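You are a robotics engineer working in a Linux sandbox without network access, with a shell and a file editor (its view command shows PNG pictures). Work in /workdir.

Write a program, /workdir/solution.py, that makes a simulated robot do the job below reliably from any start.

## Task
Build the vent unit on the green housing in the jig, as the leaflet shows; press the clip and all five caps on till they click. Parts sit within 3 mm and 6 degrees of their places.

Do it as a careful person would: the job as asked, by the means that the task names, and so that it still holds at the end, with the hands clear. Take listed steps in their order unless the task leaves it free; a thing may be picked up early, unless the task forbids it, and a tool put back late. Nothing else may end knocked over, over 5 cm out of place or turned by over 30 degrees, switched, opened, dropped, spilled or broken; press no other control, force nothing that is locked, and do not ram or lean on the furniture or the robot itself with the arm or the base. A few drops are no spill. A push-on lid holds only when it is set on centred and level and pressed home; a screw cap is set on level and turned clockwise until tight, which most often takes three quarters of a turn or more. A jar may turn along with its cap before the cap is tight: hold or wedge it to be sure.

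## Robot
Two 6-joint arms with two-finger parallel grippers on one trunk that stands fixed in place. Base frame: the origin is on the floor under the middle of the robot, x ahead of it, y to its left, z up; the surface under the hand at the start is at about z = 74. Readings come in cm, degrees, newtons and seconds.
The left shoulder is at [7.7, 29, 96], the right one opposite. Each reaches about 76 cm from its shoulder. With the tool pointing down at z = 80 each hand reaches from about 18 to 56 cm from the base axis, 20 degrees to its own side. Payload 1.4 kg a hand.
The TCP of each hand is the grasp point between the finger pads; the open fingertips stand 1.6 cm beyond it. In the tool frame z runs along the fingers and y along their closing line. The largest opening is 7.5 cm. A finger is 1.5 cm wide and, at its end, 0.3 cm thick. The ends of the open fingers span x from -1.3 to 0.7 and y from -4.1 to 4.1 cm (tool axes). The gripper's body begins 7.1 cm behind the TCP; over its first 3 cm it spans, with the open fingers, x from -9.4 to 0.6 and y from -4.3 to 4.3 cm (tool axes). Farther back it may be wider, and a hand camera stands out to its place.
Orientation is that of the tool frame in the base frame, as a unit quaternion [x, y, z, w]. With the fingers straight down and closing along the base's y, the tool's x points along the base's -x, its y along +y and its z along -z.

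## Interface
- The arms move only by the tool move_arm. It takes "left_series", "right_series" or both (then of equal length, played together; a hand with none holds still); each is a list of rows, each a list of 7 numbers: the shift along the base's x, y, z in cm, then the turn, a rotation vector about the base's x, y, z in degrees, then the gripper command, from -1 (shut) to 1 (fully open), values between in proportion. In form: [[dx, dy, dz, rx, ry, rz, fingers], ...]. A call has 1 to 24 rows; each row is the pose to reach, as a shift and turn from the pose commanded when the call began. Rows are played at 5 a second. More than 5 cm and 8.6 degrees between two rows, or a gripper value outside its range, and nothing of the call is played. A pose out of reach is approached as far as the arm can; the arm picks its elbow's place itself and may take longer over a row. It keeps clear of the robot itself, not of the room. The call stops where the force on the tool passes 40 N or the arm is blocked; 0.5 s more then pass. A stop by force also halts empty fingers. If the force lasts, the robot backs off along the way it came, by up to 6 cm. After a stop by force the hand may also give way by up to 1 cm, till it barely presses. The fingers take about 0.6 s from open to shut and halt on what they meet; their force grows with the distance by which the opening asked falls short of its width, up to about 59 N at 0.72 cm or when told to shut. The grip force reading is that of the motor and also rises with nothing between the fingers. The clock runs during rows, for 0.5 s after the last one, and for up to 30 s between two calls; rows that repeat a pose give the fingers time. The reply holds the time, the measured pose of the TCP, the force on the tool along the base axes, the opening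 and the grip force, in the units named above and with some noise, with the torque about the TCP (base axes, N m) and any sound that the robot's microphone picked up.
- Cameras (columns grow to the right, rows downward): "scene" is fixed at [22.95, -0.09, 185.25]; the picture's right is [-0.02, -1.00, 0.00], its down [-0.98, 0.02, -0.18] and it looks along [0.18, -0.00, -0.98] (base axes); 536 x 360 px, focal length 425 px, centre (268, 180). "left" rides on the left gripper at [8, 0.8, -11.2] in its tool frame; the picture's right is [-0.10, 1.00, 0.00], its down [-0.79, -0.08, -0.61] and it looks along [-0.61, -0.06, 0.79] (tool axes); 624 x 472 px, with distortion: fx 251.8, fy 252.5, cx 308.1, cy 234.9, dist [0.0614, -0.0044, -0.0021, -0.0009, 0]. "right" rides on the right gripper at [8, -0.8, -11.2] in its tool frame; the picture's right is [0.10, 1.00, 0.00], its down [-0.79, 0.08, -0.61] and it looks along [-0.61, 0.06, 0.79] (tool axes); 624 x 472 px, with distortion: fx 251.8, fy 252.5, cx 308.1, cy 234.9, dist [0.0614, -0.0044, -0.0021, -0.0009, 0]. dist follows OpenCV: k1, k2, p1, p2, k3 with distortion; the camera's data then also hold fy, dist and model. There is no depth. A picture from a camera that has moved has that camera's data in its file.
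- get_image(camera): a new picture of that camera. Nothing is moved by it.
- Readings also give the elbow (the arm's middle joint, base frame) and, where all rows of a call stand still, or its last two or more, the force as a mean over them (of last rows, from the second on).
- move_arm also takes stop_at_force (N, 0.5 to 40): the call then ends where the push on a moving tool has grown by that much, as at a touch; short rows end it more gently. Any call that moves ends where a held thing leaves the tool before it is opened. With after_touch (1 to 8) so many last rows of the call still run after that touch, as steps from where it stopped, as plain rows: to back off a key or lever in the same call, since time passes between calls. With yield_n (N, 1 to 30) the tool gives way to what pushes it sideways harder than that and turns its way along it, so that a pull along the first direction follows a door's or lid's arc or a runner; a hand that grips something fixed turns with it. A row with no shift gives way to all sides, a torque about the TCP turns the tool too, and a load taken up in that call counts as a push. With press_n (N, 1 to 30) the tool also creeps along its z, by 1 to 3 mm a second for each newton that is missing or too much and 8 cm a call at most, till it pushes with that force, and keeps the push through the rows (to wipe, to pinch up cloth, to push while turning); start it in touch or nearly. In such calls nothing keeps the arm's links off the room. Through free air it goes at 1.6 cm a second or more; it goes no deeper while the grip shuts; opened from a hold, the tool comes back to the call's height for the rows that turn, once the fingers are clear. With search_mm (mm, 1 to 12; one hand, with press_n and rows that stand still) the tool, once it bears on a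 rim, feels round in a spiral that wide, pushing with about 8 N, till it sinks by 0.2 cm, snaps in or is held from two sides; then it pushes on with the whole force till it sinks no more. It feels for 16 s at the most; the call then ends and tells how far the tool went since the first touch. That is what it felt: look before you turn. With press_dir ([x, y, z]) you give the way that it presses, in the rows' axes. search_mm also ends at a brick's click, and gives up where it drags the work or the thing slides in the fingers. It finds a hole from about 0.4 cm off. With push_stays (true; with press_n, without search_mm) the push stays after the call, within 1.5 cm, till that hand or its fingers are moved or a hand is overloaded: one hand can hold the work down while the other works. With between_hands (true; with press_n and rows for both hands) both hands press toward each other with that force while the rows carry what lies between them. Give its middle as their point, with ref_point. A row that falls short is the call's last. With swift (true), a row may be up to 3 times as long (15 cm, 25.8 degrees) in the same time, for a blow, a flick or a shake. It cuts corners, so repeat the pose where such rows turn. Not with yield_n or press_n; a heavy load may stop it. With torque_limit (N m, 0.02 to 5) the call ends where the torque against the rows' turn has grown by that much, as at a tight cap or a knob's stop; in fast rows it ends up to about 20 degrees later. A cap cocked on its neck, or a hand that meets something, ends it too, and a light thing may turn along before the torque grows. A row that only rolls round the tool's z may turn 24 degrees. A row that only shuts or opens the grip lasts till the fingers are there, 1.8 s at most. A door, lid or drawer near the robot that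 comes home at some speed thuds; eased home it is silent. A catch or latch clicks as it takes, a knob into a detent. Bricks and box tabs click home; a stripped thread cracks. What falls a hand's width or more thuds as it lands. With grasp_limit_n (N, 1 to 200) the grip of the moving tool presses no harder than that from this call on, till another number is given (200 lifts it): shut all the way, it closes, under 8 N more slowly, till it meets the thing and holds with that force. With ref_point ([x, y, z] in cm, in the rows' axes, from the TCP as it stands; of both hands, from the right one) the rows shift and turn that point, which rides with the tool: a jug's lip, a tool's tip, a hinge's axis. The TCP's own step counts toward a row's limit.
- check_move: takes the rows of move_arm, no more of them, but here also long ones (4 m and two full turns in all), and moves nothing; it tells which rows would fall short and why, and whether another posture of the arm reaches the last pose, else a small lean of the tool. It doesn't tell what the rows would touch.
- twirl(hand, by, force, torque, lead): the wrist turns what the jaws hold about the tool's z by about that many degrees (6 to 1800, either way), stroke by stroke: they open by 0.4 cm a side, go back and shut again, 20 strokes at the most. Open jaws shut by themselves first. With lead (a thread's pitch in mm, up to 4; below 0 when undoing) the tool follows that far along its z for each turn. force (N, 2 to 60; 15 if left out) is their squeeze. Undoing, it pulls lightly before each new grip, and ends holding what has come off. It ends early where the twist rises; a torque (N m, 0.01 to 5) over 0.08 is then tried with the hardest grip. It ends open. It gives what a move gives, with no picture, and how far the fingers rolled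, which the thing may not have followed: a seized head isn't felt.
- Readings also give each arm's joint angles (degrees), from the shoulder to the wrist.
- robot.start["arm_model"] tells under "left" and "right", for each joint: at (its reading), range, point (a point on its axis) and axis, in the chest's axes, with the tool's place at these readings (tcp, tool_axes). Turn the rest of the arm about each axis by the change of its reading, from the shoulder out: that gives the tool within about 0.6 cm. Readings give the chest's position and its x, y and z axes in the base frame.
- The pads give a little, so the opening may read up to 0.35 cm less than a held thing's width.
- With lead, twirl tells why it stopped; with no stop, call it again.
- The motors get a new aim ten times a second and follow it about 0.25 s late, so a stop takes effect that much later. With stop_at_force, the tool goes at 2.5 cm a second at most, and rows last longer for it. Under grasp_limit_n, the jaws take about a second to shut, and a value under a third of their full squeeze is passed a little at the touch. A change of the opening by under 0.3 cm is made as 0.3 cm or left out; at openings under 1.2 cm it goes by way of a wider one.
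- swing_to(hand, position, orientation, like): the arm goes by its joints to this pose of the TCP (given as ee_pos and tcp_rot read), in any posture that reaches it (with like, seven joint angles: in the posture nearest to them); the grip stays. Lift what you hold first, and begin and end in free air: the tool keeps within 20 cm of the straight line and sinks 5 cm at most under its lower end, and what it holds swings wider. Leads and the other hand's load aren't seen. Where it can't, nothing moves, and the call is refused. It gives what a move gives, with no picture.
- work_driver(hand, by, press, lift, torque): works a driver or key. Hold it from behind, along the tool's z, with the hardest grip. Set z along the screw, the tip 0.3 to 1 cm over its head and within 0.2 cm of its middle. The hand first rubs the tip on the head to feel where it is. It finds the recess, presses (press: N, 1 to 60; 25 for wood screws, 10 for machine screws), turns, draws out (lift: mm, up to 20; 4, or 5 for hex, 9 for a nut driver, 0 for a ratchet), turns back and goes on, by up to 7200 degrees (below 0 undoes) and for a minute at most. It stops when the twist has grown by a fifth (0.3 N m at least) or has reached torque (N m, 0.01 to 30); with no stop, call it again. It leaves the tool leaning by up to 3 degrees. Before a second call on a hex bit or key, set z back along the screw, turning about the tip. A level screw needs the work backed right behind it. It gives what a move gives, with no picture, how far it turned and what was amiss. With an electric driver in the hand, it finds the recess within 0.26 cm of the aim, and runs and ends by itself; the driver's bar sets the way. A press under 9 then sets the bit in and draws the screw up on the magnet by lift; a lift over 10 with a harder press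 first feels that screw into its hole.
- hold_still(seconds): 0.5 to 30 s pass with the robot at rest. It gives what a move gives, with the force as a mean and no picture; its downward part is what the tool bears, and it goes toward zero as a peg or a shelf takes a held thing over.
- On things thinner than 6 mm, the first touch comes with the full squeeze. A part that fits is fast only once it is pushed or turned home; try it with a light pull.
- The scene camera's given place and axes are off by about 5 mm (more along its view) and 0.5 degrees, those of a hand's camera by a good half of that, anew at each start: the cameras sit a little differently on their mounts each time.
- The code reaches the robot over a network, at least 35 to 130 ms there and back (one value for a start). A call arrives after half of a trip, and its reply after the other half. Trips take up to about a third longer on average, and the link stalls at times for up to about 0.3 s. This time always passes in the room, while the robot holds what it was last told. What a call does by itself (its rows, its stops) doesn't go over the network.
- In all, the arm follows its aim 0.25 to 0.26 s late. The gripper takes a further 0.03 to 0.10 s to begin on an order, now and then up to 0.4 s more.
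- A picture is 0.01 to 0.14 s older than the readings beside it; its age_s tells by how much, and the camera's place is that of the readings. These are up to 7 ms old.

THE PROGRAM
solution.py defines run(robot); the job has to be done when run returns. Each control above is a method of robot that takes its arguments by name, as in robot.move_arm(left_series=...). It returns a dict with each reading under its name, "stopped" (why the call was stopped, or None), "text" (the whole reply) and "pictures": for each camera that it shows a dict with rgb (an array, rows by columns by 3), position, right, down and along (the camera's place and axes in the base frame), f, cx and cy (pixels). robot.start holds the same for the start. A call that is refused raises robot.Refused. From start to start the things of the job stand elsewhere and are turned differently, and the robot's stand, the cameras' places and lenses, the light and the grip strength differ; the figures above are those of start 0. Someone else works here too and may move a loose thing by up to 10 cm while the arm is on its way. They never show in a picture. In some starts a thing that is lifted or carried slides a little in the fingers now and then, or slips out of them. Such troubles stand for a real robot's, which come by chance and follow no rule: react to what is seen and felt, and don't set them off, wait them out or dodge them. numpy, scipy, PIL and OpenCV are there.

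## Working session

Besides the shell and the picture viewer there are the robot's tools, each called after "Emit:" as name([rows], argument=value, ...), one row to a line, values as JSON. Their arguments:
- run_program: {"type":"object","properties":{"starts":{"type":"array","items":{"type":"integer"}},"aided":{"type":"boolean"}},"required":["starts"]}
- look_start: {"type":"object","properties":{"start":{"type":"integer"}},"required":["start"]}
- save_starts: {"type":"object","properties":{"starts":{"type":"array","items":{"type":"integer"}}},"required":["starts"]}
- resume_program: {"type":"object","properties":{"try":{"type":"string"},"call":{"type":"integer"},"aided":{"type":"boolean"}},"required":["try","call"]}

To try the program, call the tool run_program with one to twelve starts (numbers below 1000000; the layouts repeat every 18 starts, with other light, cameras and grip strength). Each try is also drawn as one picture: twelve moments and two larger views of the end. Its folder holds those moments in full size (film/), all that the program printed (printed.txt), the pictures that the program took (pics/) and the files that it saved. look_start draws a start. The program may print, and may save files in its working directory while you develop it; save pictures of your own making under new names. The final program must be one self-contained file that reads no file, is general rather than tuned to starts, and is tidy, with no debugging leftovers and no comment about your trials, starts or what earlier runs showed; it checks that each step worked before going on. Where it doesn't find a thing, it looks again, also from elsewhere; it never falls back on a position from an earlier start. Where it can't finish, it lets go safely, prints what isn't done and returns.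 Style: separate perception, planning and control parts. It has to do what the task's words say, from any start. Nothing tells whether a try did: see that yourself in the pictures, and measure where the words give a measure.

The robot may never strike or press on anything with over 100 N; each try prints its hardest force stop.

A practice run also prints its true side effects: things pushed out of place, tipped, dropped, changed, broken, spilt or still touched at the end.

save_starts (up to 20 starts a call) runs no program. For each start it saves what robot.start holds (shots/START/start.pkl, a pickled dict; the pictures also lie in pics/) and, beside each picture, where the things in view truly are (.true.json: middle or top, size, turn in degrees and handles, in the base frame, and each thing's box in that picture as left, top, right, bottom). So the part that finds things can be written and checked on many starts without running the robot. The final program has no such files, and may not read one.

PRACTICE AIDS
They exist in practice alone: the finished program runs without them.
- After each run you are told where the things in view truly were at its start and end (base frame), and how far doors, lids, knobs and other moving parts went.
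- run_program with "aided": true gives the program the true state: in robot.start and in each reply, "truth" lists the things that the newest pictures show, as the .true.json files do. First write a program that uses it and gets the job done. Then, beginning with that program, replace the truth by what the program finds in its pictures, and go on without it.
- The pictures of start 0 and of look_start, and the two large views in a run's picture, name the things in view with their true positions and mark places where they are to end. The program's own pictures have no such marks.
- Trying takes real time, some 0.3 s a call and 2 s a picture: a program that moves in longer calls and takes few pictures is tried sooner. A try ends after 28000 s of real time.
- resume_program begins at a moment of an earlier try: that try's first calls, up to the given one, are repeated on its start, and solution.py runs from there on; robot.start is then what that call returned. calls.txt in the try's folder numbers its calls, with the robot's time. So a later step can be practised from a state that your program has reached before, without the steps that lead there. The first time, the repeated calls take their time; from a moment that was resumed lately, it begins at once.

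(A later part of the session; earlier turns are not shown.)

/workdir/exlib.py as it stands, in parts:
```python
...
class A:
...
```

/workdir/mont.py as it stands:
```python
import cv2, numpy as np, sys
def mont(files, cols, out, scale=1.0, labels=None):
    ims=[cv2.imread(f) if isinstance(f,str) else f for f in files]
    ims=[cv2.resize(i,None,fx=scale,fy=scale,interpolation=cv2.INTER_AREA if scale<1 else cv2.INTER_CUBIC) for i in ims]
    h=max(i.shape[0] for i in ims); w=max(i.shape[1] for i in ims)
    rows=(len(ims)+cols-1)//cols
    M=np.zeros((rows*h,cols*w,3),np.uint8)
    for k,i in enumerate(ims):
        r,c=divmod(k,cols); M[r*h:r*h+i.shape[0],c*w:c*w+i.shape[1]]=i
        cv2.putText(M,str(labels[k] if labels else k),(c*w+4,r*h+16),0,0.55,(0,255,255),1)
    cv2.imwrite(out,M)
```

```bash
cd /workdir; ls runs; cat runs/*4_start1/printed.txt | cut -c1-170 | sed -n 18,66p
```

```text
002_start1
003_start0
004_start0
004_start1
left t 34.9 cmd [45.38 17.74 86.94] err [-0.1 -0.1  0.2] [ 0.1 -0.4  0.2] F [-0.9, -0.7, 1.0] None
left t 36.2 cmd [44.2  22.19 86.13] err [-0.25 -0.07 -0.33] [ 0.5  0.3 -0.5] F [0.5, -0.2, -0.6] None
left t 37.7 cmd [45.76 13.93 86.28] err [ 0.09  0.04 -0.06] [ 0.2 -0.4 -0.2] F [-2.4, 0.7, -0.4] None
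left t 40.0 cmd [32.4  16.19 88.33] err [ 0.16  0.1  -0.1 ] [-0.1  0.3 -0. ] F [2.5, -1.3, -0.3] None
left t 42.0 cmd [45.81 10.03 88.62] err [-0.14 -0.16  0.11] [-0.2  0.1 -0.6] F [-1.3, 0.8, -0.6] None
left t 44.3 cmd [46.92 19.42 91.68] err [-0.01  0.05  0.12] [ 0.1 -0.6  0.3] F [-2.2, -0.8, -0.2] None
left t 47.4 cmd [39.8 18.3 86. ] err [ 0.08  0.09 -0.06] [0.  0.1 0.4] F [3.3, -1.6, 0.0] None
[39.84, 18.35, 85.91]
left t 50.8 cmd [39.95 18.3  86.  ] err [-0.1   0.08 -0.1 ] [0.1 0.2 0.3] F [-0.5, -0.1, 0.6] None
left t 51.5 cmd [40.1 18.3 86. ] err [-0.23  0.12 -0.1 ] [0.2 0.1 0.3] F [-0.7, 0.4, -0.6] None
left t 52.4 cmd [40.25 18.3  86.  ] err [-0.2   0.1  -0.01] [ 0.  -0.1  0.2] F [-1.0, 0.4, 0.2] None
left t 53.2 cmd [40.4 18.3 86. ] err [-0.16  0.05  0.02] [ 0.1 -0.1  0.1] F [-0.3, 1.0, 0.1] None
left t 54.0 cmd [40.55 18.3  86.  ] err [-0.13  0.08  0.05] [ 0.2 -0.2  0.2] F [-1.1, 1.8, -0.6] None
left t 54.8 cmd [40.7 18.3 86. ] err [-0.21  0.08 -0.03] [ 0.2 -0.2  0.2] F [-2.2, 0.8, -0.6] None
left t 55.6 cmd [40.55 18.3  86.  ] err [-0.04  0.09  0.  ] [ 0.1 -0.3  0.1] F [0.3, -0.2, -0.2] None
left t 56.4 cmd [40.4 18.3 86. ] err [0.1  0.11 0.01] [ 0.2 -0.2  0.2] F [1.4, -0.9, -0.4] None
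left t 57.2 cmd [40.25 18.3  86.  ] err [ 0.    0.1  -0.07] [ 0.2 -0.1  0. ] F [2.2, -0.9, -1.5] None
left t 58.0 cmd [40.1 18.3 86. ] err [ 0.08  0.02 -0.06] [ 0.1 -0.1 -0.1] F [2.6, -0.5, 0.4] None
left t 58.8 cmd [39.95 18.3  86.  ] err [ 0.11  0.06 -0.06] [ 0.2 -0.1  0. ] F [0.0, 0.5, 0.3] None
left t 59.6 cmd [39.8 18.3 86. ] err [ 0.05  0.12 -0.16] [ 0.2  0.  -0.1] F [2.4, 0.1, -0.8] None
left t 60.4 cmd [39.8  18.45 86.  ] err [ 0.07  0.04 -0.16] [ 0.2  0.  -0.1] F [0.8, 0.0, 0.0] None
left t 61.2 cmd [39.8 18.6 86. ] err [ 0.11 -0.02 -0.07] [ 0.2 -0.1  0. ] F [0.6, -0.8, -0.1] None
left t 62.0 cmd [39.8  18.75 86.  ] err [ 0.1  -0.08 -0.08] [ 0.2 -0.1  0. ] F [0.1, -0.8, -0.1] None
left t 62.8 cmd [39.8 18.9 86. ] err [ 0.06 -0.05 -0.08] [0.2 0.  0.2] F [0.4, -1.1, 0.2] None
left t 63.6 cmd [39.8  19.05 86.  ] err [ 0.   -0.03 -0.14] [0.2 0.1 0.1] F [0.9, -0.4, -0.1] None
left t 64.4 cmd [39.8 19.2 86. ] err [-0.05 -0.04 -0.14] [0.2 0.1 0.1] F [1.6, -2.0, 0.0] None
left t 65.2 cmd [39.8  19.05 86.  ] err [-0.07  0.07 -0.15] [0.2 0.1 0. ] F [0.3, -0.6, 0.3] None
left t 66.0 cmd [39.8 18.9 86. ] err [-0.08  0.12 -0.15] [0.2 0.1 0. ] F [1.0, 1.3, -0.5] None
left t 66.8 cmd [39.8  18.75 86.  ] err [-0.1   0.21 -0.15] [0.2 0.1 0. ] F [0.1, -0.2, 0.2] None
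left t 67.6 cmd [39.8 18.6 86. ] err [-0.17  0.2  -0.14] [ 0.2  0.1 -0.1] F [0.0, 0.9, -0.2] None
left t 68.4 cmd [39.8  18.45 86.  ] err [-0.2   0.17 -0.16] [ 0.2  0.  -0.2] F [-0.1, 0.1, 0.3] None
left t 69.2 cmd [39.8 18.3 86. ] err [-0.23  0.18 -0.14] [ 0.   0.  -0.2] F [-0.4, 0.3, -0.2] None
left t 70.0 cmd [39.8  18.3  86.15] err [-0.09  0.14 -0.17] [-0.1 -0.1 -0.3] F [0.2, 0.2, 0.1] None
left t 70.8 cmd [39.8 18.3 86.3] err [-0.13  0.14 -0.27] [ 0.   0.  -0.2] F [-1.5, 0.1, -0.4] None
left t 71.6 cmd [39.8  18.3  86.45] err [-0.2   0.11 -0.35] [ 0.1  0.2 -0.2] F [0.4, 0.8, -1.0] None
left t 72.4 cmd [39.8 18.3 86.6] err [-0.21  0.12 -0.34] [ 0.1  0.2 -0.2] F [1.2, 0.5, -0.5] None
left t 73.2 cmd [39.8  18.3  86.75] err [-0.19  0.14 -0.34] [ 0.1  0.2 -0.2] F [-0.5, 0.5, -1.0] None
left t 74.0 cmd [39.8 18.3 86.9] err [-0.18  0.06 -0.35] [ 0.   0.2 -0.1] F [-1.4, 1.1, -1.5] None
left t 74.8 cmd [39.8  18.3  86.75] err [-0.17  0.06 -0.2 ] [ 0.   0.2 -0.1] F [-1.3, 0.8, 0.2] None
left t 75.7 cmd [39.8 18.3 86.6] err [-0.05  0.03 -0.03] [ 0.   0.1 -0.1] F [-0.2, -0.4, 0.2] None
left t 76.5 cmd [39.8  18.3  86.45] err [-0.01  0.01  0.11] [-0.1 -0.1 -0.2] F [0.4, 0.3, 0.1] None
left t 77.3 cmd [39.8 18.3 86.3] err [0.06 0.01 0.19] [-0.  -0.2 -0.1] F [-0.3, -0.1, -0.1] None
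left t 78.0 cmd [39.8  18.3  86.15] err [ 0.04 -0.03  0.23] [-0.  -0.3 -0.1] F [1.1, -0.8, 0.1] None
left t 78.9 cmd [39.8 18.3 86. ] err [0.06 0.02 0.23] [-0.1 -0.3 -0. ] F [0.1, 0.5, 0.2] None
left t 81.1 cmd [30. 45. 98.] err [-0.1  -0.22 -0.09] [-0.2 -0.3 -0.1] F [-3.2, -1.5, -0.8] None
right t 85.8 cmd [39.08  5.41 89.23] err [-0.24 -0.03  0.13] [0.2 0.  0.1] F [1.7, 1.1, 0.0] None
right t 87.4 cmd [36.69 11.14 90.59] err [-0.05 -0.02  0.12] [ 0.  -0.2 -0.7] F [-3.7, -5.0, -0.5] None
right t 88.7 cmd [41.23 10.94 92.85] err [-0.07  0.27 -0.26] [-0.2  0.1 -0.2] F [1.4, 1.8, 0.5] None
right t 90.2 cmd [43.75  7.15 88.26] err [-0.17  0.18  0.11] [ 0.3 -0.2 -0.2] F [-2.6, -1.6, -0.3] None
```

```bash
cd /workdir; cat >> mont.py <<'E'
def up(rgb): return cv2.rotate(np.ascontiguousarray(rgb[...,::-1]),cv2.ROTATE_180)
def zoom(im,x0,y0,x1,y1,s): return cv2.resize(im[y0:y1,x0:x1],None,fx=s,fy=s,interpolation=cv2.INTER_CUBIC)
def gam(im,g=0.8,k=1.2): return np.clip(255*(im/255.)**g*k,0,255).astype(np.uint8)
E
python3 -c "
from mont import *
import pickle
D=pickle.load(open('runs/004_start1/log.pkl','rb'))['log']
mont([up(l['pictures'][l['cam']]['rgb']) for l in D[:24]],6,'v/a.png',0.5)
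"
```

```text
(no output)
```

View /workdir/v/a.png

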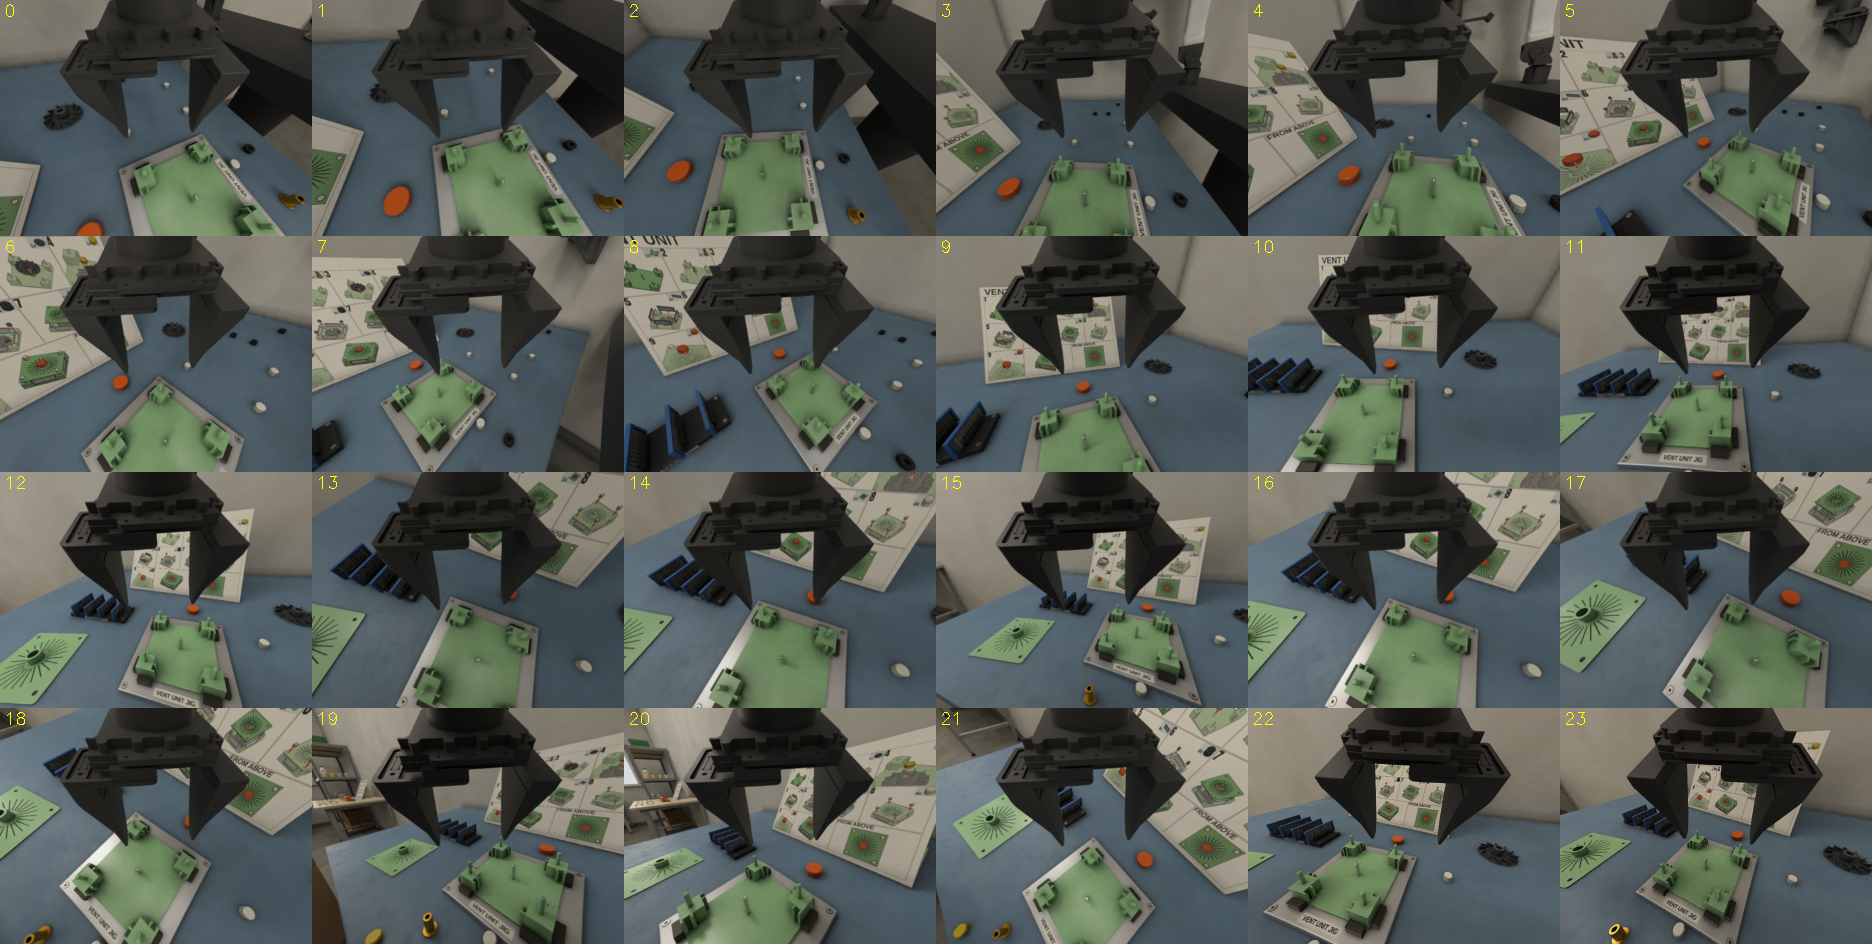

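```bash
cd /workdir; cat >> mont.py <<'E'
def grid(im,x0,y0,x1,y1,s,step=20):
    z=zoom(im,x0,y0,x1,y1,s).copy()
    for x in range(-(-x0//step)*step,x1,step):
        X=int((x-x0+.5)*s); cv2.line(z,(X,0),(X,8),(0,255,255),1); cv2.putText(z,str(x),(X-12,20),0,0.4,(0,255,255),1)
    for y in range(-(-y0//step)*step,y1,step):
        Y=int((y-y0+.5)*s); cv2.line(z,(0,Y),(8,Y),(0,255,255),1); cv2.putText(z,str(y),(10,Y+4),0,0.4,(0,255,255),1)
    return z
E
python3 -c "
from mont import *
import pickle
D=pickle.load(open('runs/004_start1/log.pkl','rb'))['log']
I=lambda k: gam(up(D[k]['pictures'][D[k]['cam']]['rgb']))
cv2.imwrite('v/a.png',zoom(I(11),100,252,400,472,5))
cv2.imwrite('v/b.png',zoom(I(22),20,232,360,472,5))
"
```

```text
(no output)
```

View /workdir/v/a.png

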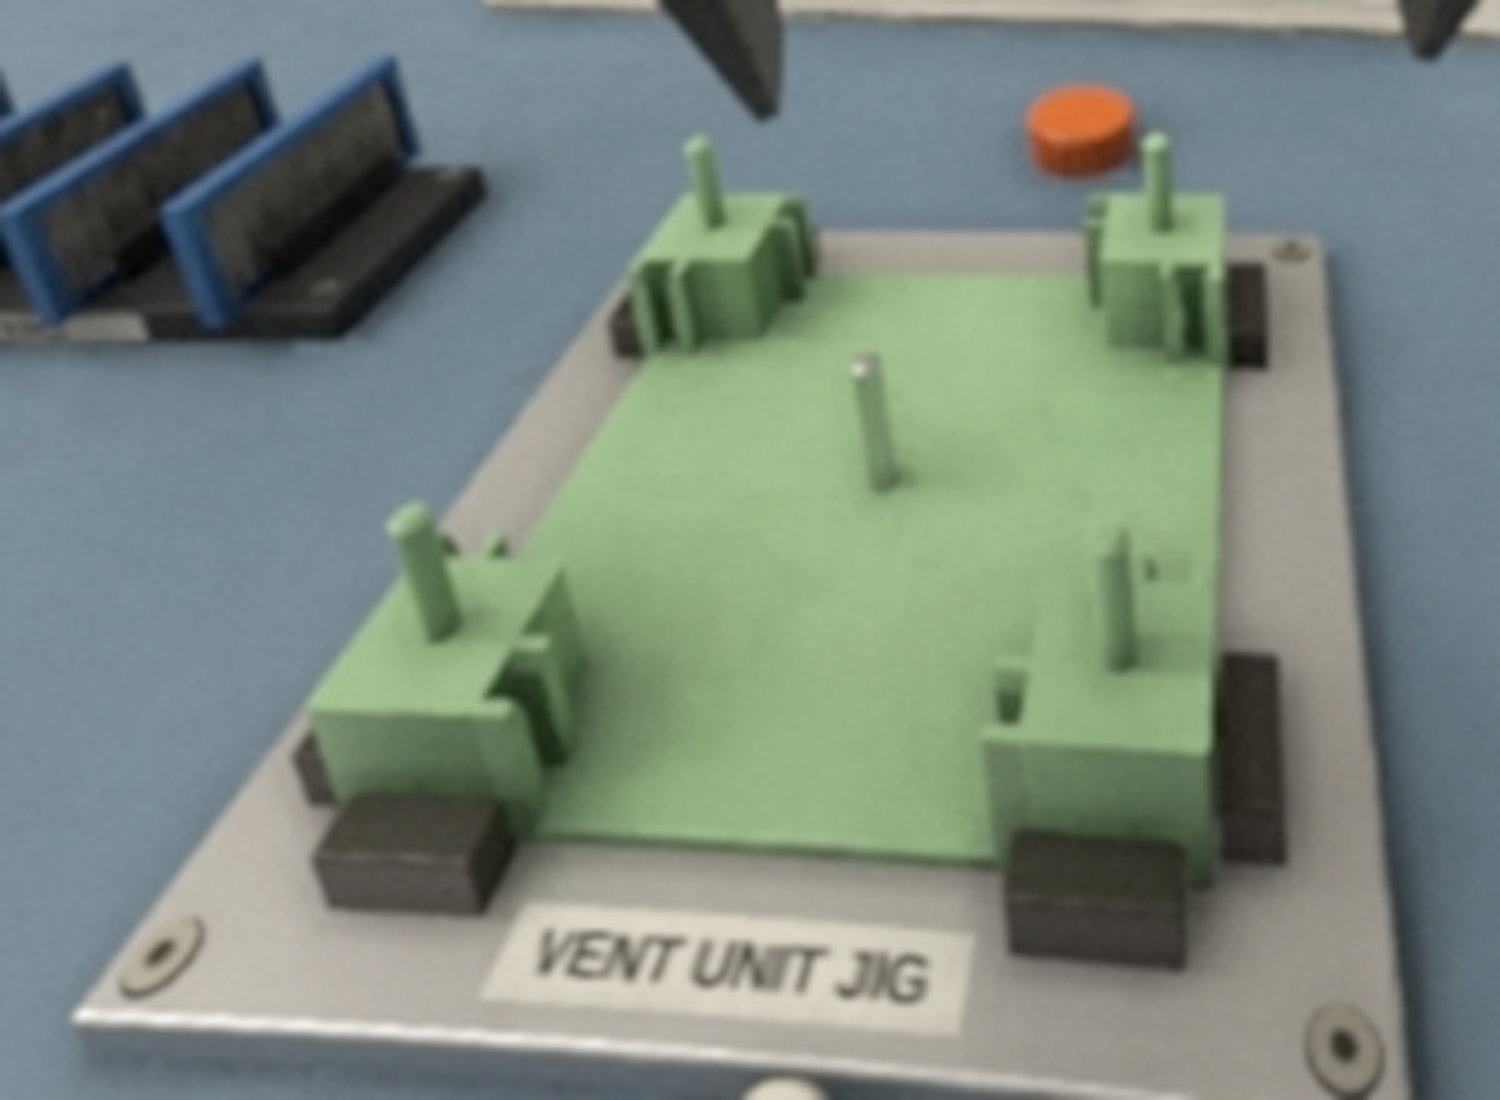

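View /workdir/v/b.png

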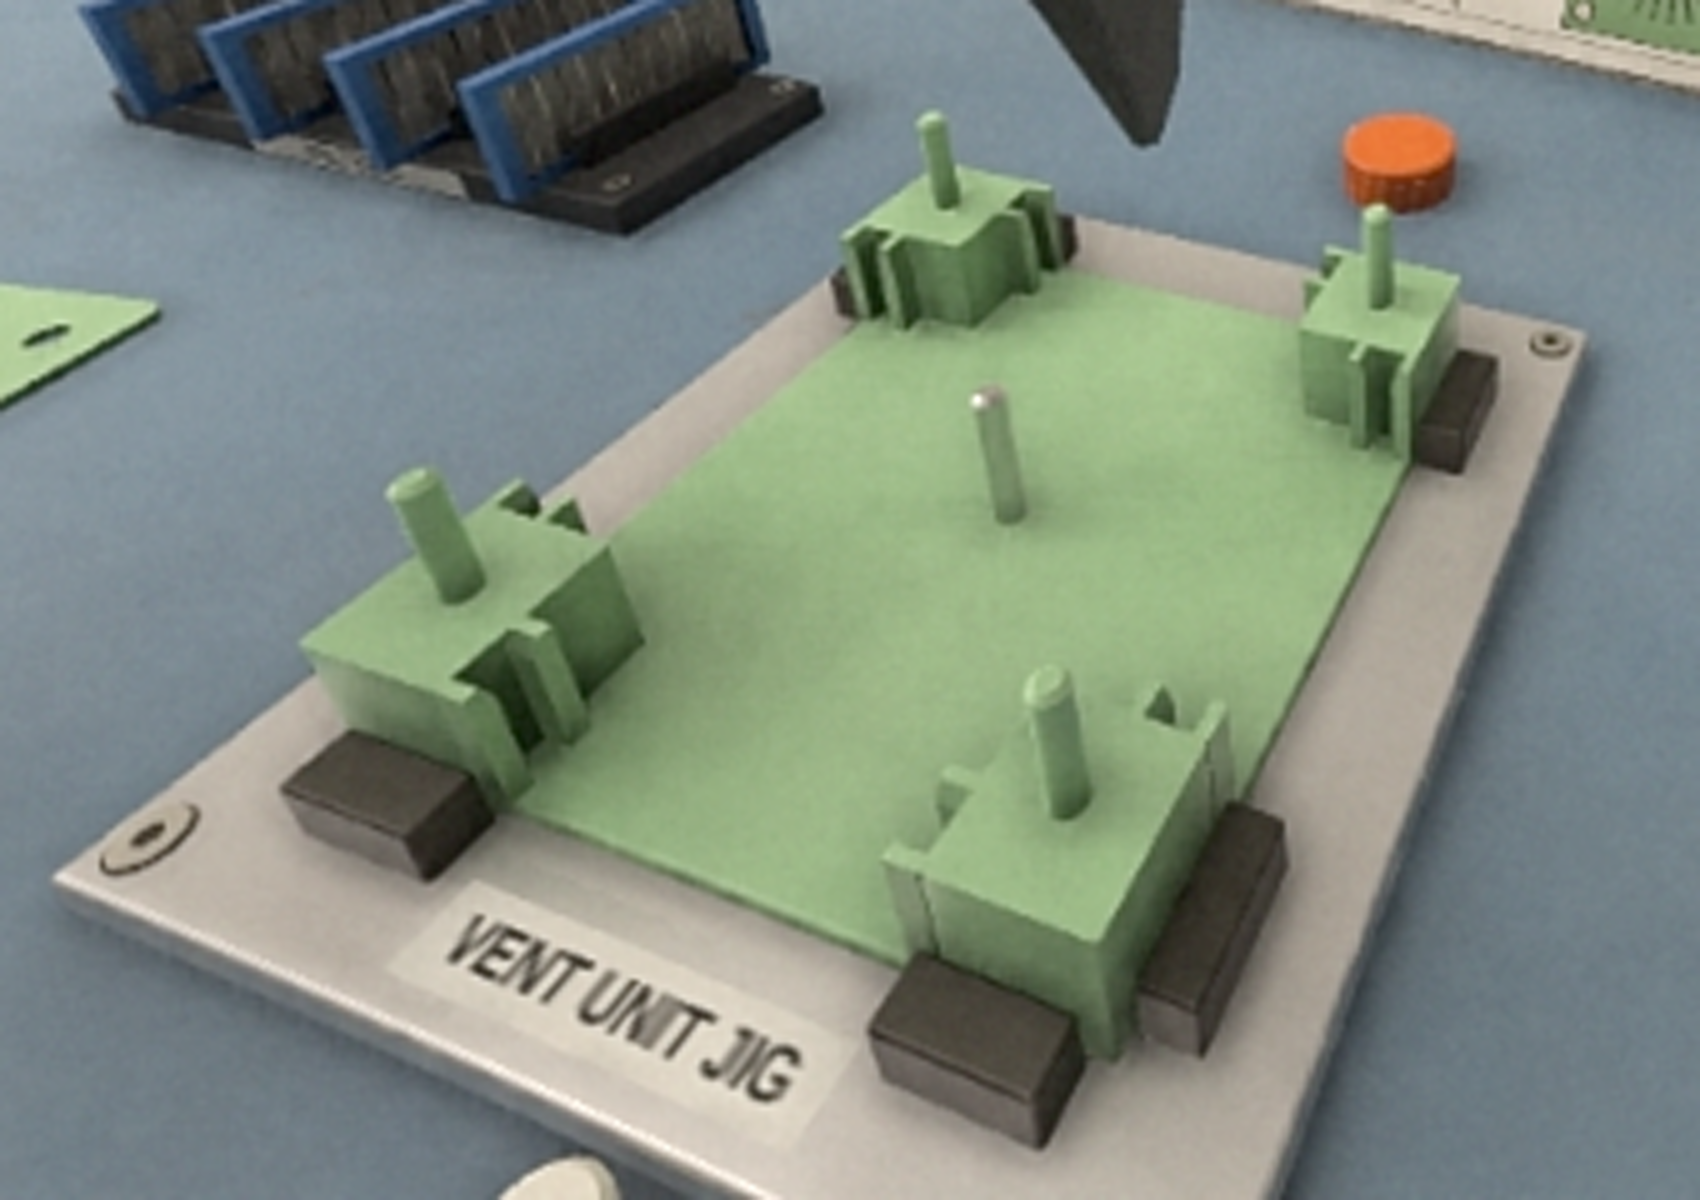

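```bash
cd /workdir; cat > ba0.py <<'E'
import numpy as np,pickle,cv2
from scipy.optimize import least_squares
from scipy.spatial.transform import Rotation as Rot
D=pickle.load(open('runs/004_start1/log.pkl','rb'))['log']
P0=dict(a1=10.5,a2=9,b=9,s1=9.7,s2=8.2,sb=8.2,hp=3.6,pi=4.3,hb=1.1,pp=5.65,hs=4,bx=8.2,by1=4.3,by2=6.7,bz=2,ri=3.7,r1=6.8,r2=6,r3=5.8)
obs={22:((20,232),"""-a1,b,.8,53,880;a2,-b,.8,1586,333;-s1,sb,.8,148,836;s2,-sb,.8,1549,342;-7,7,hp,301,645;-pi,pi,hp,609,546;-pi,pi,hb,644,641;-7,-7,hp,1095,940;-7,-7,.8,1113,1060;7,-7,hp,1460,274;pi,-pi,hp,1301,325;pi,-pi,hb,1302,412;pi,pi,hp,961,245;pi,pi,hb,972,326;-pp,pp,6,412,483;-pp,-pp,6,1047,682;pp,pp,6,932,118;pp,-pp,6,1376,212;-pp,pp,hp,461,587;-pp,-pp,hp,1068,801;pp,pp,hp,946,201;pp,-pp,hp,1380,301;0,0,hs,988,394;0,0,hb,1011,513;-bx,by2,bz,282,791;-bx,by1,bz,413,843;-7.05,by2,bz,351,731;-7.05,by1,bz,473,779;-bx,by1,.8,428,880;-bx,-by1,bz,869,1025;-bx,-by2,bz,1032,1100;-7.05,-by1,bz,917,954;-7.05,-by2,bz,1074,1016;-7,ri,hp,468,700;-r1,ri,hp,478,690;-r2,ri,hp,533,633;-r3,ri,hp,550,626;-7,-ri,hp,882,858;-ri,-7,hp,1228,705"""),
11:((100,252),"""-a1,b,.8,75,1016;a2,-b,.8,1324,234;-s1,sb,.8,161,956;-s1,-sb,.8,1344,1047;s2,-sb,.8,1291,251;-7,7,hp,311,711;-pi,pi,hp,565,565;-7,-7,hp,1207,750;7,-7,hp,1224,195;pi,-pi,hp,1102,261;pi,pi,hp,748,261;7,7,hp,688,195;-pp,pp,6,411,520;pp,pp,6,699,143;pp,-pp,6,1156,140;-pp,pp,hp,441,628;-pp,-pp,hp,1122,657;pp,pp,hp,713,220;pp,-pp,hp,1160,222;0,0,hs,866,364;0,0,hb,882,481;-bx,by2,bz,312,860;-bx,by1,bz,473,865;-bx,-by1,bz,1005,895;-bx,-by2,bz,1186,904""")}
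H=np.array([41.8,15.3,74])
def res(x):
    P=dict(zip(P0,x)); out=[]
    for n,(k,(o,s)) in enumerate(obs.items()):
        c=D[k]['pictures'][D[k]['cam']]; A=np.array([eval(t,P) for t in s.split(';')])
        uv=np.array([623,471])-(np.array(o)+(A[:,3:]+.5)/5-.5)
        d=x[len(P0)+6*n:][:6]; R=Rot.from_rotvec(d[3:]).as_matrix()@np.array([c['right'],c['down'],c['along']]).T
        X=(A[:,:3]+H-c['position']-d[:3])@R
        p=cv2.projectPoints(X,np.zeros(3),np.zeros(3),np.array([[c['f'],0,c['cx']],[0,c['fy'],c['cy']],[0,0,1]]),c['dist'])[0][:,0]
        out.append((p-uv).ravel())
    return np.concatenate(out)
r=least_squares(res,np.r_[list(P0.values()),np.zeros(12)])
print({k:round(float(v),2) for k,v in zip(P0,r.x)},np.sqrt(np.mean(r.fun**2)))
for n in range(2): d=r.x[len(P0)+6*n:][:6]; print(d[:3].round(2),np.degrees(d[3:]).round(2))
E
python3 ba0.py
```

```text
{'a1': 9.46, 'a2': 9.37, 'b': 9.49, 's1': 8.72, 's2': 8.7, 'sb': 8.75, 'hp': 3.6, 'pi': 4.29, 'hb': 1.24, 'pp': 5.64, 'hs': 4.23, 'bx': 7.99, 'by1': 4.06, 'by2': 6.6, 'bz': 1.86, 'ri': 3.71, 'r1': 6.8, 'r2': 5.91, 'r3': 5.71} 0.5521881688254987
[-0.25 -0.2  -0.11] [ 0.97  2.45 -3.59]
[-0.28  0.55  0.2 ] [ 1.17  1.22 -0.  ]
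```

```bash
mkdir -p /workdir/src; cd /workdir; cat > src/a_geom.py <<'E'
"""Builds the vent unit on the housing in the jig with a two-armed robot.

Lengths are in cm and angles in degrees.  Poses are 4 x 4 matrices.  The file has these parts:
geometry, shapes of the things, perception, planning, control, and the job itself.
"""
import itertools
from collections import namedtuple

import cv2
import numpy as np
from scipy.ndimage import gaussian_filter1d, map_coordinates
from scipy.optimize import least_squares
from scipy.spatial import ConvexHull
from scipy.spatial.transform import Rotation

# ======================================================================================
# Geometry
# ======================================================================================

UP = np.array([0.0, 0.0, 1.0])


def unit(v):
    v = np.asarray(v, float)
    return v / np.maximum(np.linalg.norm(v, axis=-1, keepdims=True), 1e-12)


def turn(rotvec):
    """Rotation matrix of a rotation vector in degrees."""
    return cv2.Rodrigues(np.radians(np.asarray(rotvec, float)))[0]


def turn_of(matrix):
    """Rotation vector, in degrees, of a rotation matrix."""
    return Rotation.from_matrix(matrix[:3, :3]).as_rotvec(degrees=True)


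def pose(place=(0, 0, 0), axes=None):
    T = np.eye(4)
    T[:3, 3] = place
    if axes is not None:
        T[:3, :3] = axes
    return T


def flat_pose(place, yaw=0.0):
    return pose(place, turn([0, 0, yaw]))


def inverse(T):
    return pose(-T[:3, :3].T @ T[:3, 3], T[:3, :3].T)


def apply(T, points):
    return np.asarray(points, float) @ T[:3, :3].T + T[:3, 3]


def shifted(T, shift):
    return pose(T[:3, 3] + shift, T[:3, :3])


def nudged(T, step):
    """T moved by a step of six numbers (shift, turn) in its own axes."""
    return T @ pose(step[:3], turn(step[3:]))


def step_between(A, B):
    """The step for which nudged(A, step) is B."""
    D = inverse(A) @ B
    return np.r_[D[:3, 3], turn_of(D)]


def yaw_of(T):
    return np.degrees(np.arctan2(T[1, 0], T[0, 0]))


def tilt_of(T):
    return np.degrees(np.arccos(np.clip(T[2, 2], -1, 1)))


def wrap(angle, period=360.0):
    return (angle + period / 2) % period - period / 2


class Block:
    """A convex solid with flat faces."""

    def __init__(self, corners, stuff):
        self.stuff = stuff
        self.corners = np.asarray(corners, float)
        hull = ConvexHull(self.corners)
        planes = hull.equations
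        first = np.argmax(planes[:, :3] @ planes[:, :3].T > 0.99999, axis=1)
        self.planes = planes[np.unique(first)]
        edges = {}
        for k, (triangle, others) in enumerate(zip(hull.simplices, hull.neighbors)):
            for corner, other in zip(triangle, others):
                if first[k] != first[other]:
                    edges[tuple(sorted(set(triangle) - {corner}))] = (planes[k, :3], planes[other, :3])
        self.edges = [(self.corners[a], self.corners[b], faces) for (a, b), faces in sorted(edges.items())]


def box(x, y, z, stuff, yaw=0):
    return Block(np.array(list(itertools.product(x, y, z))) @ turn([0, 0, yaw]).T, stuff)


Drum = namedtuple("Drum", "x y radius bottom top stuff")


class Shape:
    """A rigid thing made of blocks and upright drums, with points along its edges."""

    def __init__(self, solids, spacing=0.25):
        self.blocks = [s for s in solids if isinstance(s, Block)]
        self.drums = [s for s in solids if isinstance(s, Drum)]
        self.stuff = np.array([s.stuff for s in self.blocks + self.drums])
        most = max([len(b.planes) for b in self.blocks], default=1)
        self.planes = np.array([np.resize(b.planes, (most, 4)) for b in self.blocks], np.float32)
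        self.rounds = np.array([d[:5] for d in self.drums], float).reshape(-1, 5)
        self.spacing = spacing
        rows = []
        for block in self.blocks:
            for a, b, faces in block.edges:
                rows += [np.r_[a + t * (b - a), unit(b - a), faces[0], faces[1]]
                         for t in self._fractions(np.linalg.norm(b - a))]
        for drum in self.drums:
            for angle in 2 * np.pi * self._fractions(max(2 * np.pi * drum.radius, 12 * spacing)):
                out = np.array([np.cos(angle), np.sin(angle), 0])
                for z, end in ((drum.bottom, -UP), (drum.top, UP)):
                    if end[2] > 0 or drum.top - drum.bottom > 0.1:
                        rows.append(np.r_[drum.radius * out + [drum.x, drum.y, z], -out[1], out[0], 0, out, end])
        self.rows = np.array(rows)
        self.low, self.high = self.rows[:, :3].min(0) - 0.15, self.rows[:, :3].max(0) + 0.15

    def _fractions(self, length):
        count = int(length / self.spacing + 0.37)
        return (np.arange(count) + 0.5) / max(count, 1)

    def outline(self, eye):
        """Points on the edges and outlines that face the eye, and the directions of these edges."""
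        sight = eye - self.rows[:, :3]
        facing = ((sight * self.rows[:, 6:9]).sum(1) > 0) | ((sight * self.rows[:, 9:]).sum(1) > 0)
        points, ways = [self.rows[:, :3]], [self.rows[:, 3:6]]
        for x, y, radius, bottom, top in self.rounds:
            heights = bottom + (top - bottom) * self._fractions(top - bottom)
            toward = np.arctan2(eye[1] - y, eye[0] - x)
            spread = np.arccos(min(radius / np.hypot(eye[0] - x, eye[1] - y), 1.0))
            for angle in (toward - spread, toward + spread):
                foot = [x + radius * np.cos(angle), y + radius * np.sin(angle), 0]
                points.append(foot + heights[:, None] * UP)
                ways.append(np.tile(UP, (len(heights), 1)))
        points, ways = np.vstack(points), np.vstack(ways)
        return points, ways, np.r_[facing, np.ones(len(points) - len(facing), bool)]

    def cast(self, eye, rays):
        """For each ray: how far it goes to this shape, what stuff it meets and the normal there."""
        depth, stuff, normal = np.full(len(rays), np.inf), np.zeros(len(rays), int), np.zeros((len(rays), 3))
        with np.errstate(divide="ignore", invalid="ignore"):
            ends = (np.array([self.low, self.high]) - eye)[:, None] / rays
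            near = np.flatnonzero(ends.min(0).max(1) <= ends.max(0).min(1))
            if not len(near):
                return depth, stuff, normal
            rays = rays[near]
            hits = [hit(eye, rays) for hit, solids in ((self._hit_blocks, self.blocks), (self._hit_drums, self.drums))
                    if solids]
        reach, normals = np.hstack([h[0] for h in hits]), np.hstack([h[1] for h in hits])
        each, first = np.arange(len(rays)), reach.argmin(1)
        depth[near], stuff[near], normal[near] = reach[each, first], self.stuff[first], normals[each, first]
        return depth, stuff, normal

    def _hit_blocks(self, eye, rays):
        normals = self.planes[..., :3]
        slope = np.einsum("bpk,rk->prb", normals, rays.astype(np.float32), optimize=True)
        t = -(normals @ eye + self.planes[..., 3]).T[:, None].astype(np.float32) / slope
        entries = np.where(slope < 0, t, -np.inf)
        enter, leave = entries.max(0), np.where(slope >= 0, t, np.inf).min(0)
        reach = np.where((enter < leave) & (enter > 0), enter, np.inf)
        return reach, normals[np.arange(len(normals)), entries.argmax(0)]

    def _hit_drums(self, eye, rays):
        x, y, radius, bottom, top = self.rounds.T
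        ox, oy, dx, dy, dz = eye[0] - x, eye[1] - y, rays[:, :1], rays[:, 1:2], rays[:, 2:]
        a, b = dx * dx + dy * dy, ox * dx + oy * dy
        root = np.sqrt(b * b - a * (ox * ox + oy * oy - radius * radius))
        t_low, t_high = (bottom - eye[2]) / dz, (top - eye[2]) / dz
        wall, lid = (-b - root) / a, np.minimum(t_low, t_high)
        enter, leave = np.maximum(wall, lid), np.minimum((-b + root) / a, np.maximum(t_low, t_high))
        reach = np.where((enter < leave) & (enter > 0), enter, np.inf)
        side = np.stack([(ox + wall * dx) / radius, (oy + wall * dy) / radius, 0 * wall], -1)
        return reach, np.where((wall > lid)[..., None], side, -np.sign(dz)[..., None] * UP)


def cast(things, eye, rays):
    """Casts rays at (shape, pose) pairs: depth, stuff, normal and the index of what each ray meets."""
    depth, stuff = np.full(len(rays), 1e4), np.zeros(len(rays), int)
    normal, index = np.zeros((len(rays), 3)), np.full(len(rays), -1)
    for k, (shape, T) in enumerate(things):
        d, s, n = shape.cast(apply(inverse(T), eye), rays @ T[:3, :3])
        first = d < depth
        depth[first], stuff[first], normal[first], index[first] = d[first], s[first], n[first] @ T[:3, :3].T, k
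    return depth, stuff, normal, index


class Lens:
    """Maps between points in a camera's axes and its pixels."""

    def __init__(self, data):
        self.height, self.width = data["rgb"].shape[:2]
        self.focal = np.array([data["f"], data.get("fy", data["f"])], float)
        self.centre = np.array([data["cx"], data["cy"]], float) - 0.5
        self.k1, self.k2, self.p1, self.p2, self.k3 = data.get("dist", np.zeros(5))

    def _distort(self, xy):
        x, y = xy[..., 0], xy[..., 1]
        r2 = np.minimum(x * x + y * y, 4.0)
        gain = 1 + r2 * (self.k1 + r2 * (self.k2 + r2 * self.k3))
        return np.stack([x * gain + 2 * self.p1 * x * y + self.p2 * (r2 + 2 * x * x),
                         y * gain + 2 * self.p2 * x * y + self.p1 * (r2 + 2 * y * y)], -1)

    def project(self, points):
        return self._distort(points[..., :2] / np.maximum(points[..., 2:], 0.01)) * self.focal + self.centre

    def rays(self, pixels):
        wanted = (np.asarray(pixels, float) - self.centre) / self.focal
        xy = wanted.copy()
        for _ in range(8):
            xy += 0.85 * (wanted - self._distort(xy))
        return unit(np.concatenate([xy, np.ones_like(xy[..., :1])], -1))

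    def shows(self, pixels, margin=0):
        return np.all((pixels >= margin) & (pixels <= np.array([self.width, self.height]) - 1 - margin), -1)


E
cat > col.py <<'E'
import numpy as np,pickle,cv2
from mont import *
# colour of the gripper and of the table in every start
for i in range(18):
    d=pickle.load(open(f'shots/{i}/start.pkl','rb'))['pictures']; s=''
    for c in ('left','right','scene'):
        im=d[c]['rgb'].astype(float); g=im[420:470,250:350].reshape(-1,3).mean(0)
        m=(im[...,2]>im[...,0]*1.25)&(im[...,2]>50); t=np.median(im[m],0)
        hp=(im[...,1]-cv2.GaussianBlur(im[...,1],(0,0),2))[cv2.erode(m.astype(np.uint8),np.ones((9,9)))>0]
        s+=f' | {c[0]} '+(f'{g.round()} ' if c!='scene' else '')+f'{t} {np.log(t[0]/t[1]):.2f} {np.log(t[2]/t[1]):.2f} n{hp.std():.1f}'
    print(i,s)
E
python3 col.py 2>/dev/null
```

```text
0  | l [39. 36. 35.] [ 82.  95. 110.] -0.15 0.15 n2.0 | r [33. 31. 30.] [72. 86. 97.] -0.18 0.12 n1.2 | s [ 90. 104. 114.] -0.14 0.09 n0.9
1  | l [33. 31. 28.] [72. 86. 94.] -0.18 0.09 n0.9 | r [39. 36. 32.] [75. 88. 95.] -0.16 0.08 n1.2 | s [ 91. 107. 117.] -0.16 0.09 n2.0
2  | l [45. 43. 43.] [ 92. 110. 128.] -0.18 0.15 n1.9 | r [44. 43. 42.] [ 85. 102. 117.] -0.18 0.14 n1.6 | s [ 93. 113. 133.] -0.19 0.16 n2.2
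3  | l [42. 41. 42.] [ 86. 106. 129.] -0.21 0.20 n1.4 | r [37. 37. 37.] [ 78.  97. 115.] -0.22 0.17 n1.8 | s [ 78.  94. 113.] -0.19 0.18 n0.9
4  | l [33. 31. 30.] [ 78.  95. 109.] -0.20 0.14 n1.8 | r [39. 39. 38.] [ 86. 107. 126.] -0.22 0.16 n2.2 | s [ 85. 103. 117.] -0.19 0.13 n1.1
5  | l [36. 33. 32.] [ 79.  92. 109.] -0.15 0.17 n0.8 | r [42. 38. 36.] [ 83.  96. 109.] -0.15 0.13 n1.0 | s [ 91. 105. 118.] -0.14 0.12 n1.0
6  | l [33. 32. 30.] [73. 87. 99.] -0.18 0.13 n2.1 | r [37. 37. 36.] [ 77.  95. 108.] -0.21 0.13 n1.1 | s [ 76.  92. 109.] -0.19 0.17 n1.4
7  | l [40. 37. 35.] [ 86. 100. 113.] -0.15 0.12 n1.2 | r [34. 30. 28.] [ 82.  93. 104.] -0.13 0.11 nnan | s [ 89. 104. 119.] -0.16 0.13 n2.4
8  | l [36. 36. 36.] [ 78.  97. 114.] -0.22 0.16 n1.5 | r [39. 38. 36.] [ 82.  98. 112.] -0.18 0.13 n1.2 | s [ 81.  99. 112.] -0.20 0.12 n0.9
9  | l [40. 40. 39.] [ 77.  93. 106.] -0.19 0.13 n0.9 | r [38. 37. 36.] [73. 88. 99.] -0.19 0.12 n1.2 | s [ 82. 104. 122.] -0.24 0.16 n1.4
10  | l [46. 47. 46.] [ 92. 116. 134.] -0.23 0.14 n1.7 | r [46. 46. 45.] [ 90. 109. 128.] -0.19 0.16 n1.5 | s [ 85. 102. 114.] -0.18 0.11 n1.5
11  | l [43. 40. 36.] [ 91.  106.5 116. ] -0.16 0.09 n0.9 | r [38. 36. 34.] [ 83.  99. 111.] -0.18 0.11 n1.5 | s [ 84. 101. 112.] -0.18 0.10 n0.9
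12  | l [58. 56. 54.] [116. 137. 156.] -0.17 0.13 n1.3 | r [42. 41. 40.] [ 86. 103. 118.] -0.18 0.14 n1.8 | s [ 73.  87. 101.] -0.18 0.15 n1.9
13  | l [39. 36. 33.] [ 89. 103. 117.] -0.15 0.13 n1.5 | r [34. 33. 31.] [ 72.  87. 100.] -0.19 0.14 n1.1 | s [ 79.  96. 112.] -0.19 0.15 n2.2
14  | l [53. 50. 46.] [113. 130. 146.] -0.14 0.12 n1.3 | r [44. 42. 40.] [ 86.  99. 111.] -0.14 0.11 n2.1 | s [103. 121. 136.] -0.16 0.12 n1.9
15  | l [36. 33. 31.] [ 78.  90. 101.] -0.14 0.12 n0.9 | r [43. 41. 39.] [ 83.  98. 112.] -0.17 0.13 n1.0 | s [ 77.  97. 112.] -0.23 0.14 n1.3
16  | l [29. 30. 31.] [ 71.  91. 111.] -0.25 0.20 n2.2 | r [33. 32. 33.] [ 72.  88. 105.] -0.20 0.18 n2.0 | s [ 74.  89. 108.] -0.18 0.19 n1.5
17  | l [44. 45. 44.] [101. 127. 147.] -0.23 0.15 n2.3 | r [39. 37. 33.] [ 94. 111. 122.] -0.17 0.09 n1.5 | s [ 91. 105. 118.] -0.14 0.12 n2.5
```

```bash
cd /workdir; cat > col2.py <<'E'
import numpy as np,pickle,cv2
import matplotlib; matplotlib.use('Agg'); import matplotlib.pyplot as plt
E
python3 col2.py; cat > col2.py <<'E'
import numpy as np,pickle,cv2
from mont import *
# chroma histogram of all hand pictures
H=np.zeros((400,400)); C=np.zeros((400,400,3))
for i in range(18):
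    d=pickle.load(open(f'shots/{i}/start.pkl','rb'))['pictures']
    for c in ('left','right'):
        im=cv2.GaussianBlur(d[c]['rgb'].astype(np.float32),(0,0),1)
        gr=np.abs(cv2.Laplacian(im,-1,ksize=3)).sum(2)+np.abs(cv2.Sobel(im,-1,1,0)).sum(2)+np.abs(cv2.Sobel(im,-1,0,1)).sum(2)
        p=im[gr<70]; l=np.log(p+4); a=l[:,0]-l[:,1]; b=l[:,2]-l[:,1]
        x=np.clip((a+1)*160,0,399).astype(int); y=np.clip((b+1.75)*160,0,399).astype(int)
        np.add.at(H,(y,x),1); np.add.at(C,(y,x),p)
im=np.where(H[...,None]>0,C/np.maximum(H,1)[...,None]*1.3,255).clip(0,255).astype(np.uint8)[...,::-1]
h=cv2.applyColorMap((np.log1p(H)/np.log1p(H.max())*255).astype(np.uint8),cv2.COLORMAP_JET)
out=[]
for m in (im,h):
    m=cv2.resize(m,None,fx=2,fy=2,interpolation=cv2.INTER_NEAREST)
    for v in np.arange(-1.75,1.6,.25):
        cv2.putText(m,f'{v}',(int((v+1)*320),12),0,.4,(0,0,255)); cv2.putText(m,f'{v}',(0,int((v+1.75)*320)),0,.4,(0,0,255))
        cv2.line(m,(int((v+1)*320),0),(int((v+1)*320),800),(150,150,150));cv2.line(m,(0,int((v+1.75)*320)),(800,int((v+1.75)*320)),(150,150,150))
    out.append(m)
cv2.imwrite('v/a.png',np.hstack(out))
E
python3 col2.py
```

```text
Traceback (most recent call last):
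  File "/workdir/col2.py", line 2, in <module>
    import matplotlib; matplotlib.use('Agg'); import matplotlib.pyplot as plt
    ^^^^^^^^^^^^^^^^^
ModuleNotFoundError: No module named 'matplotlib'
```

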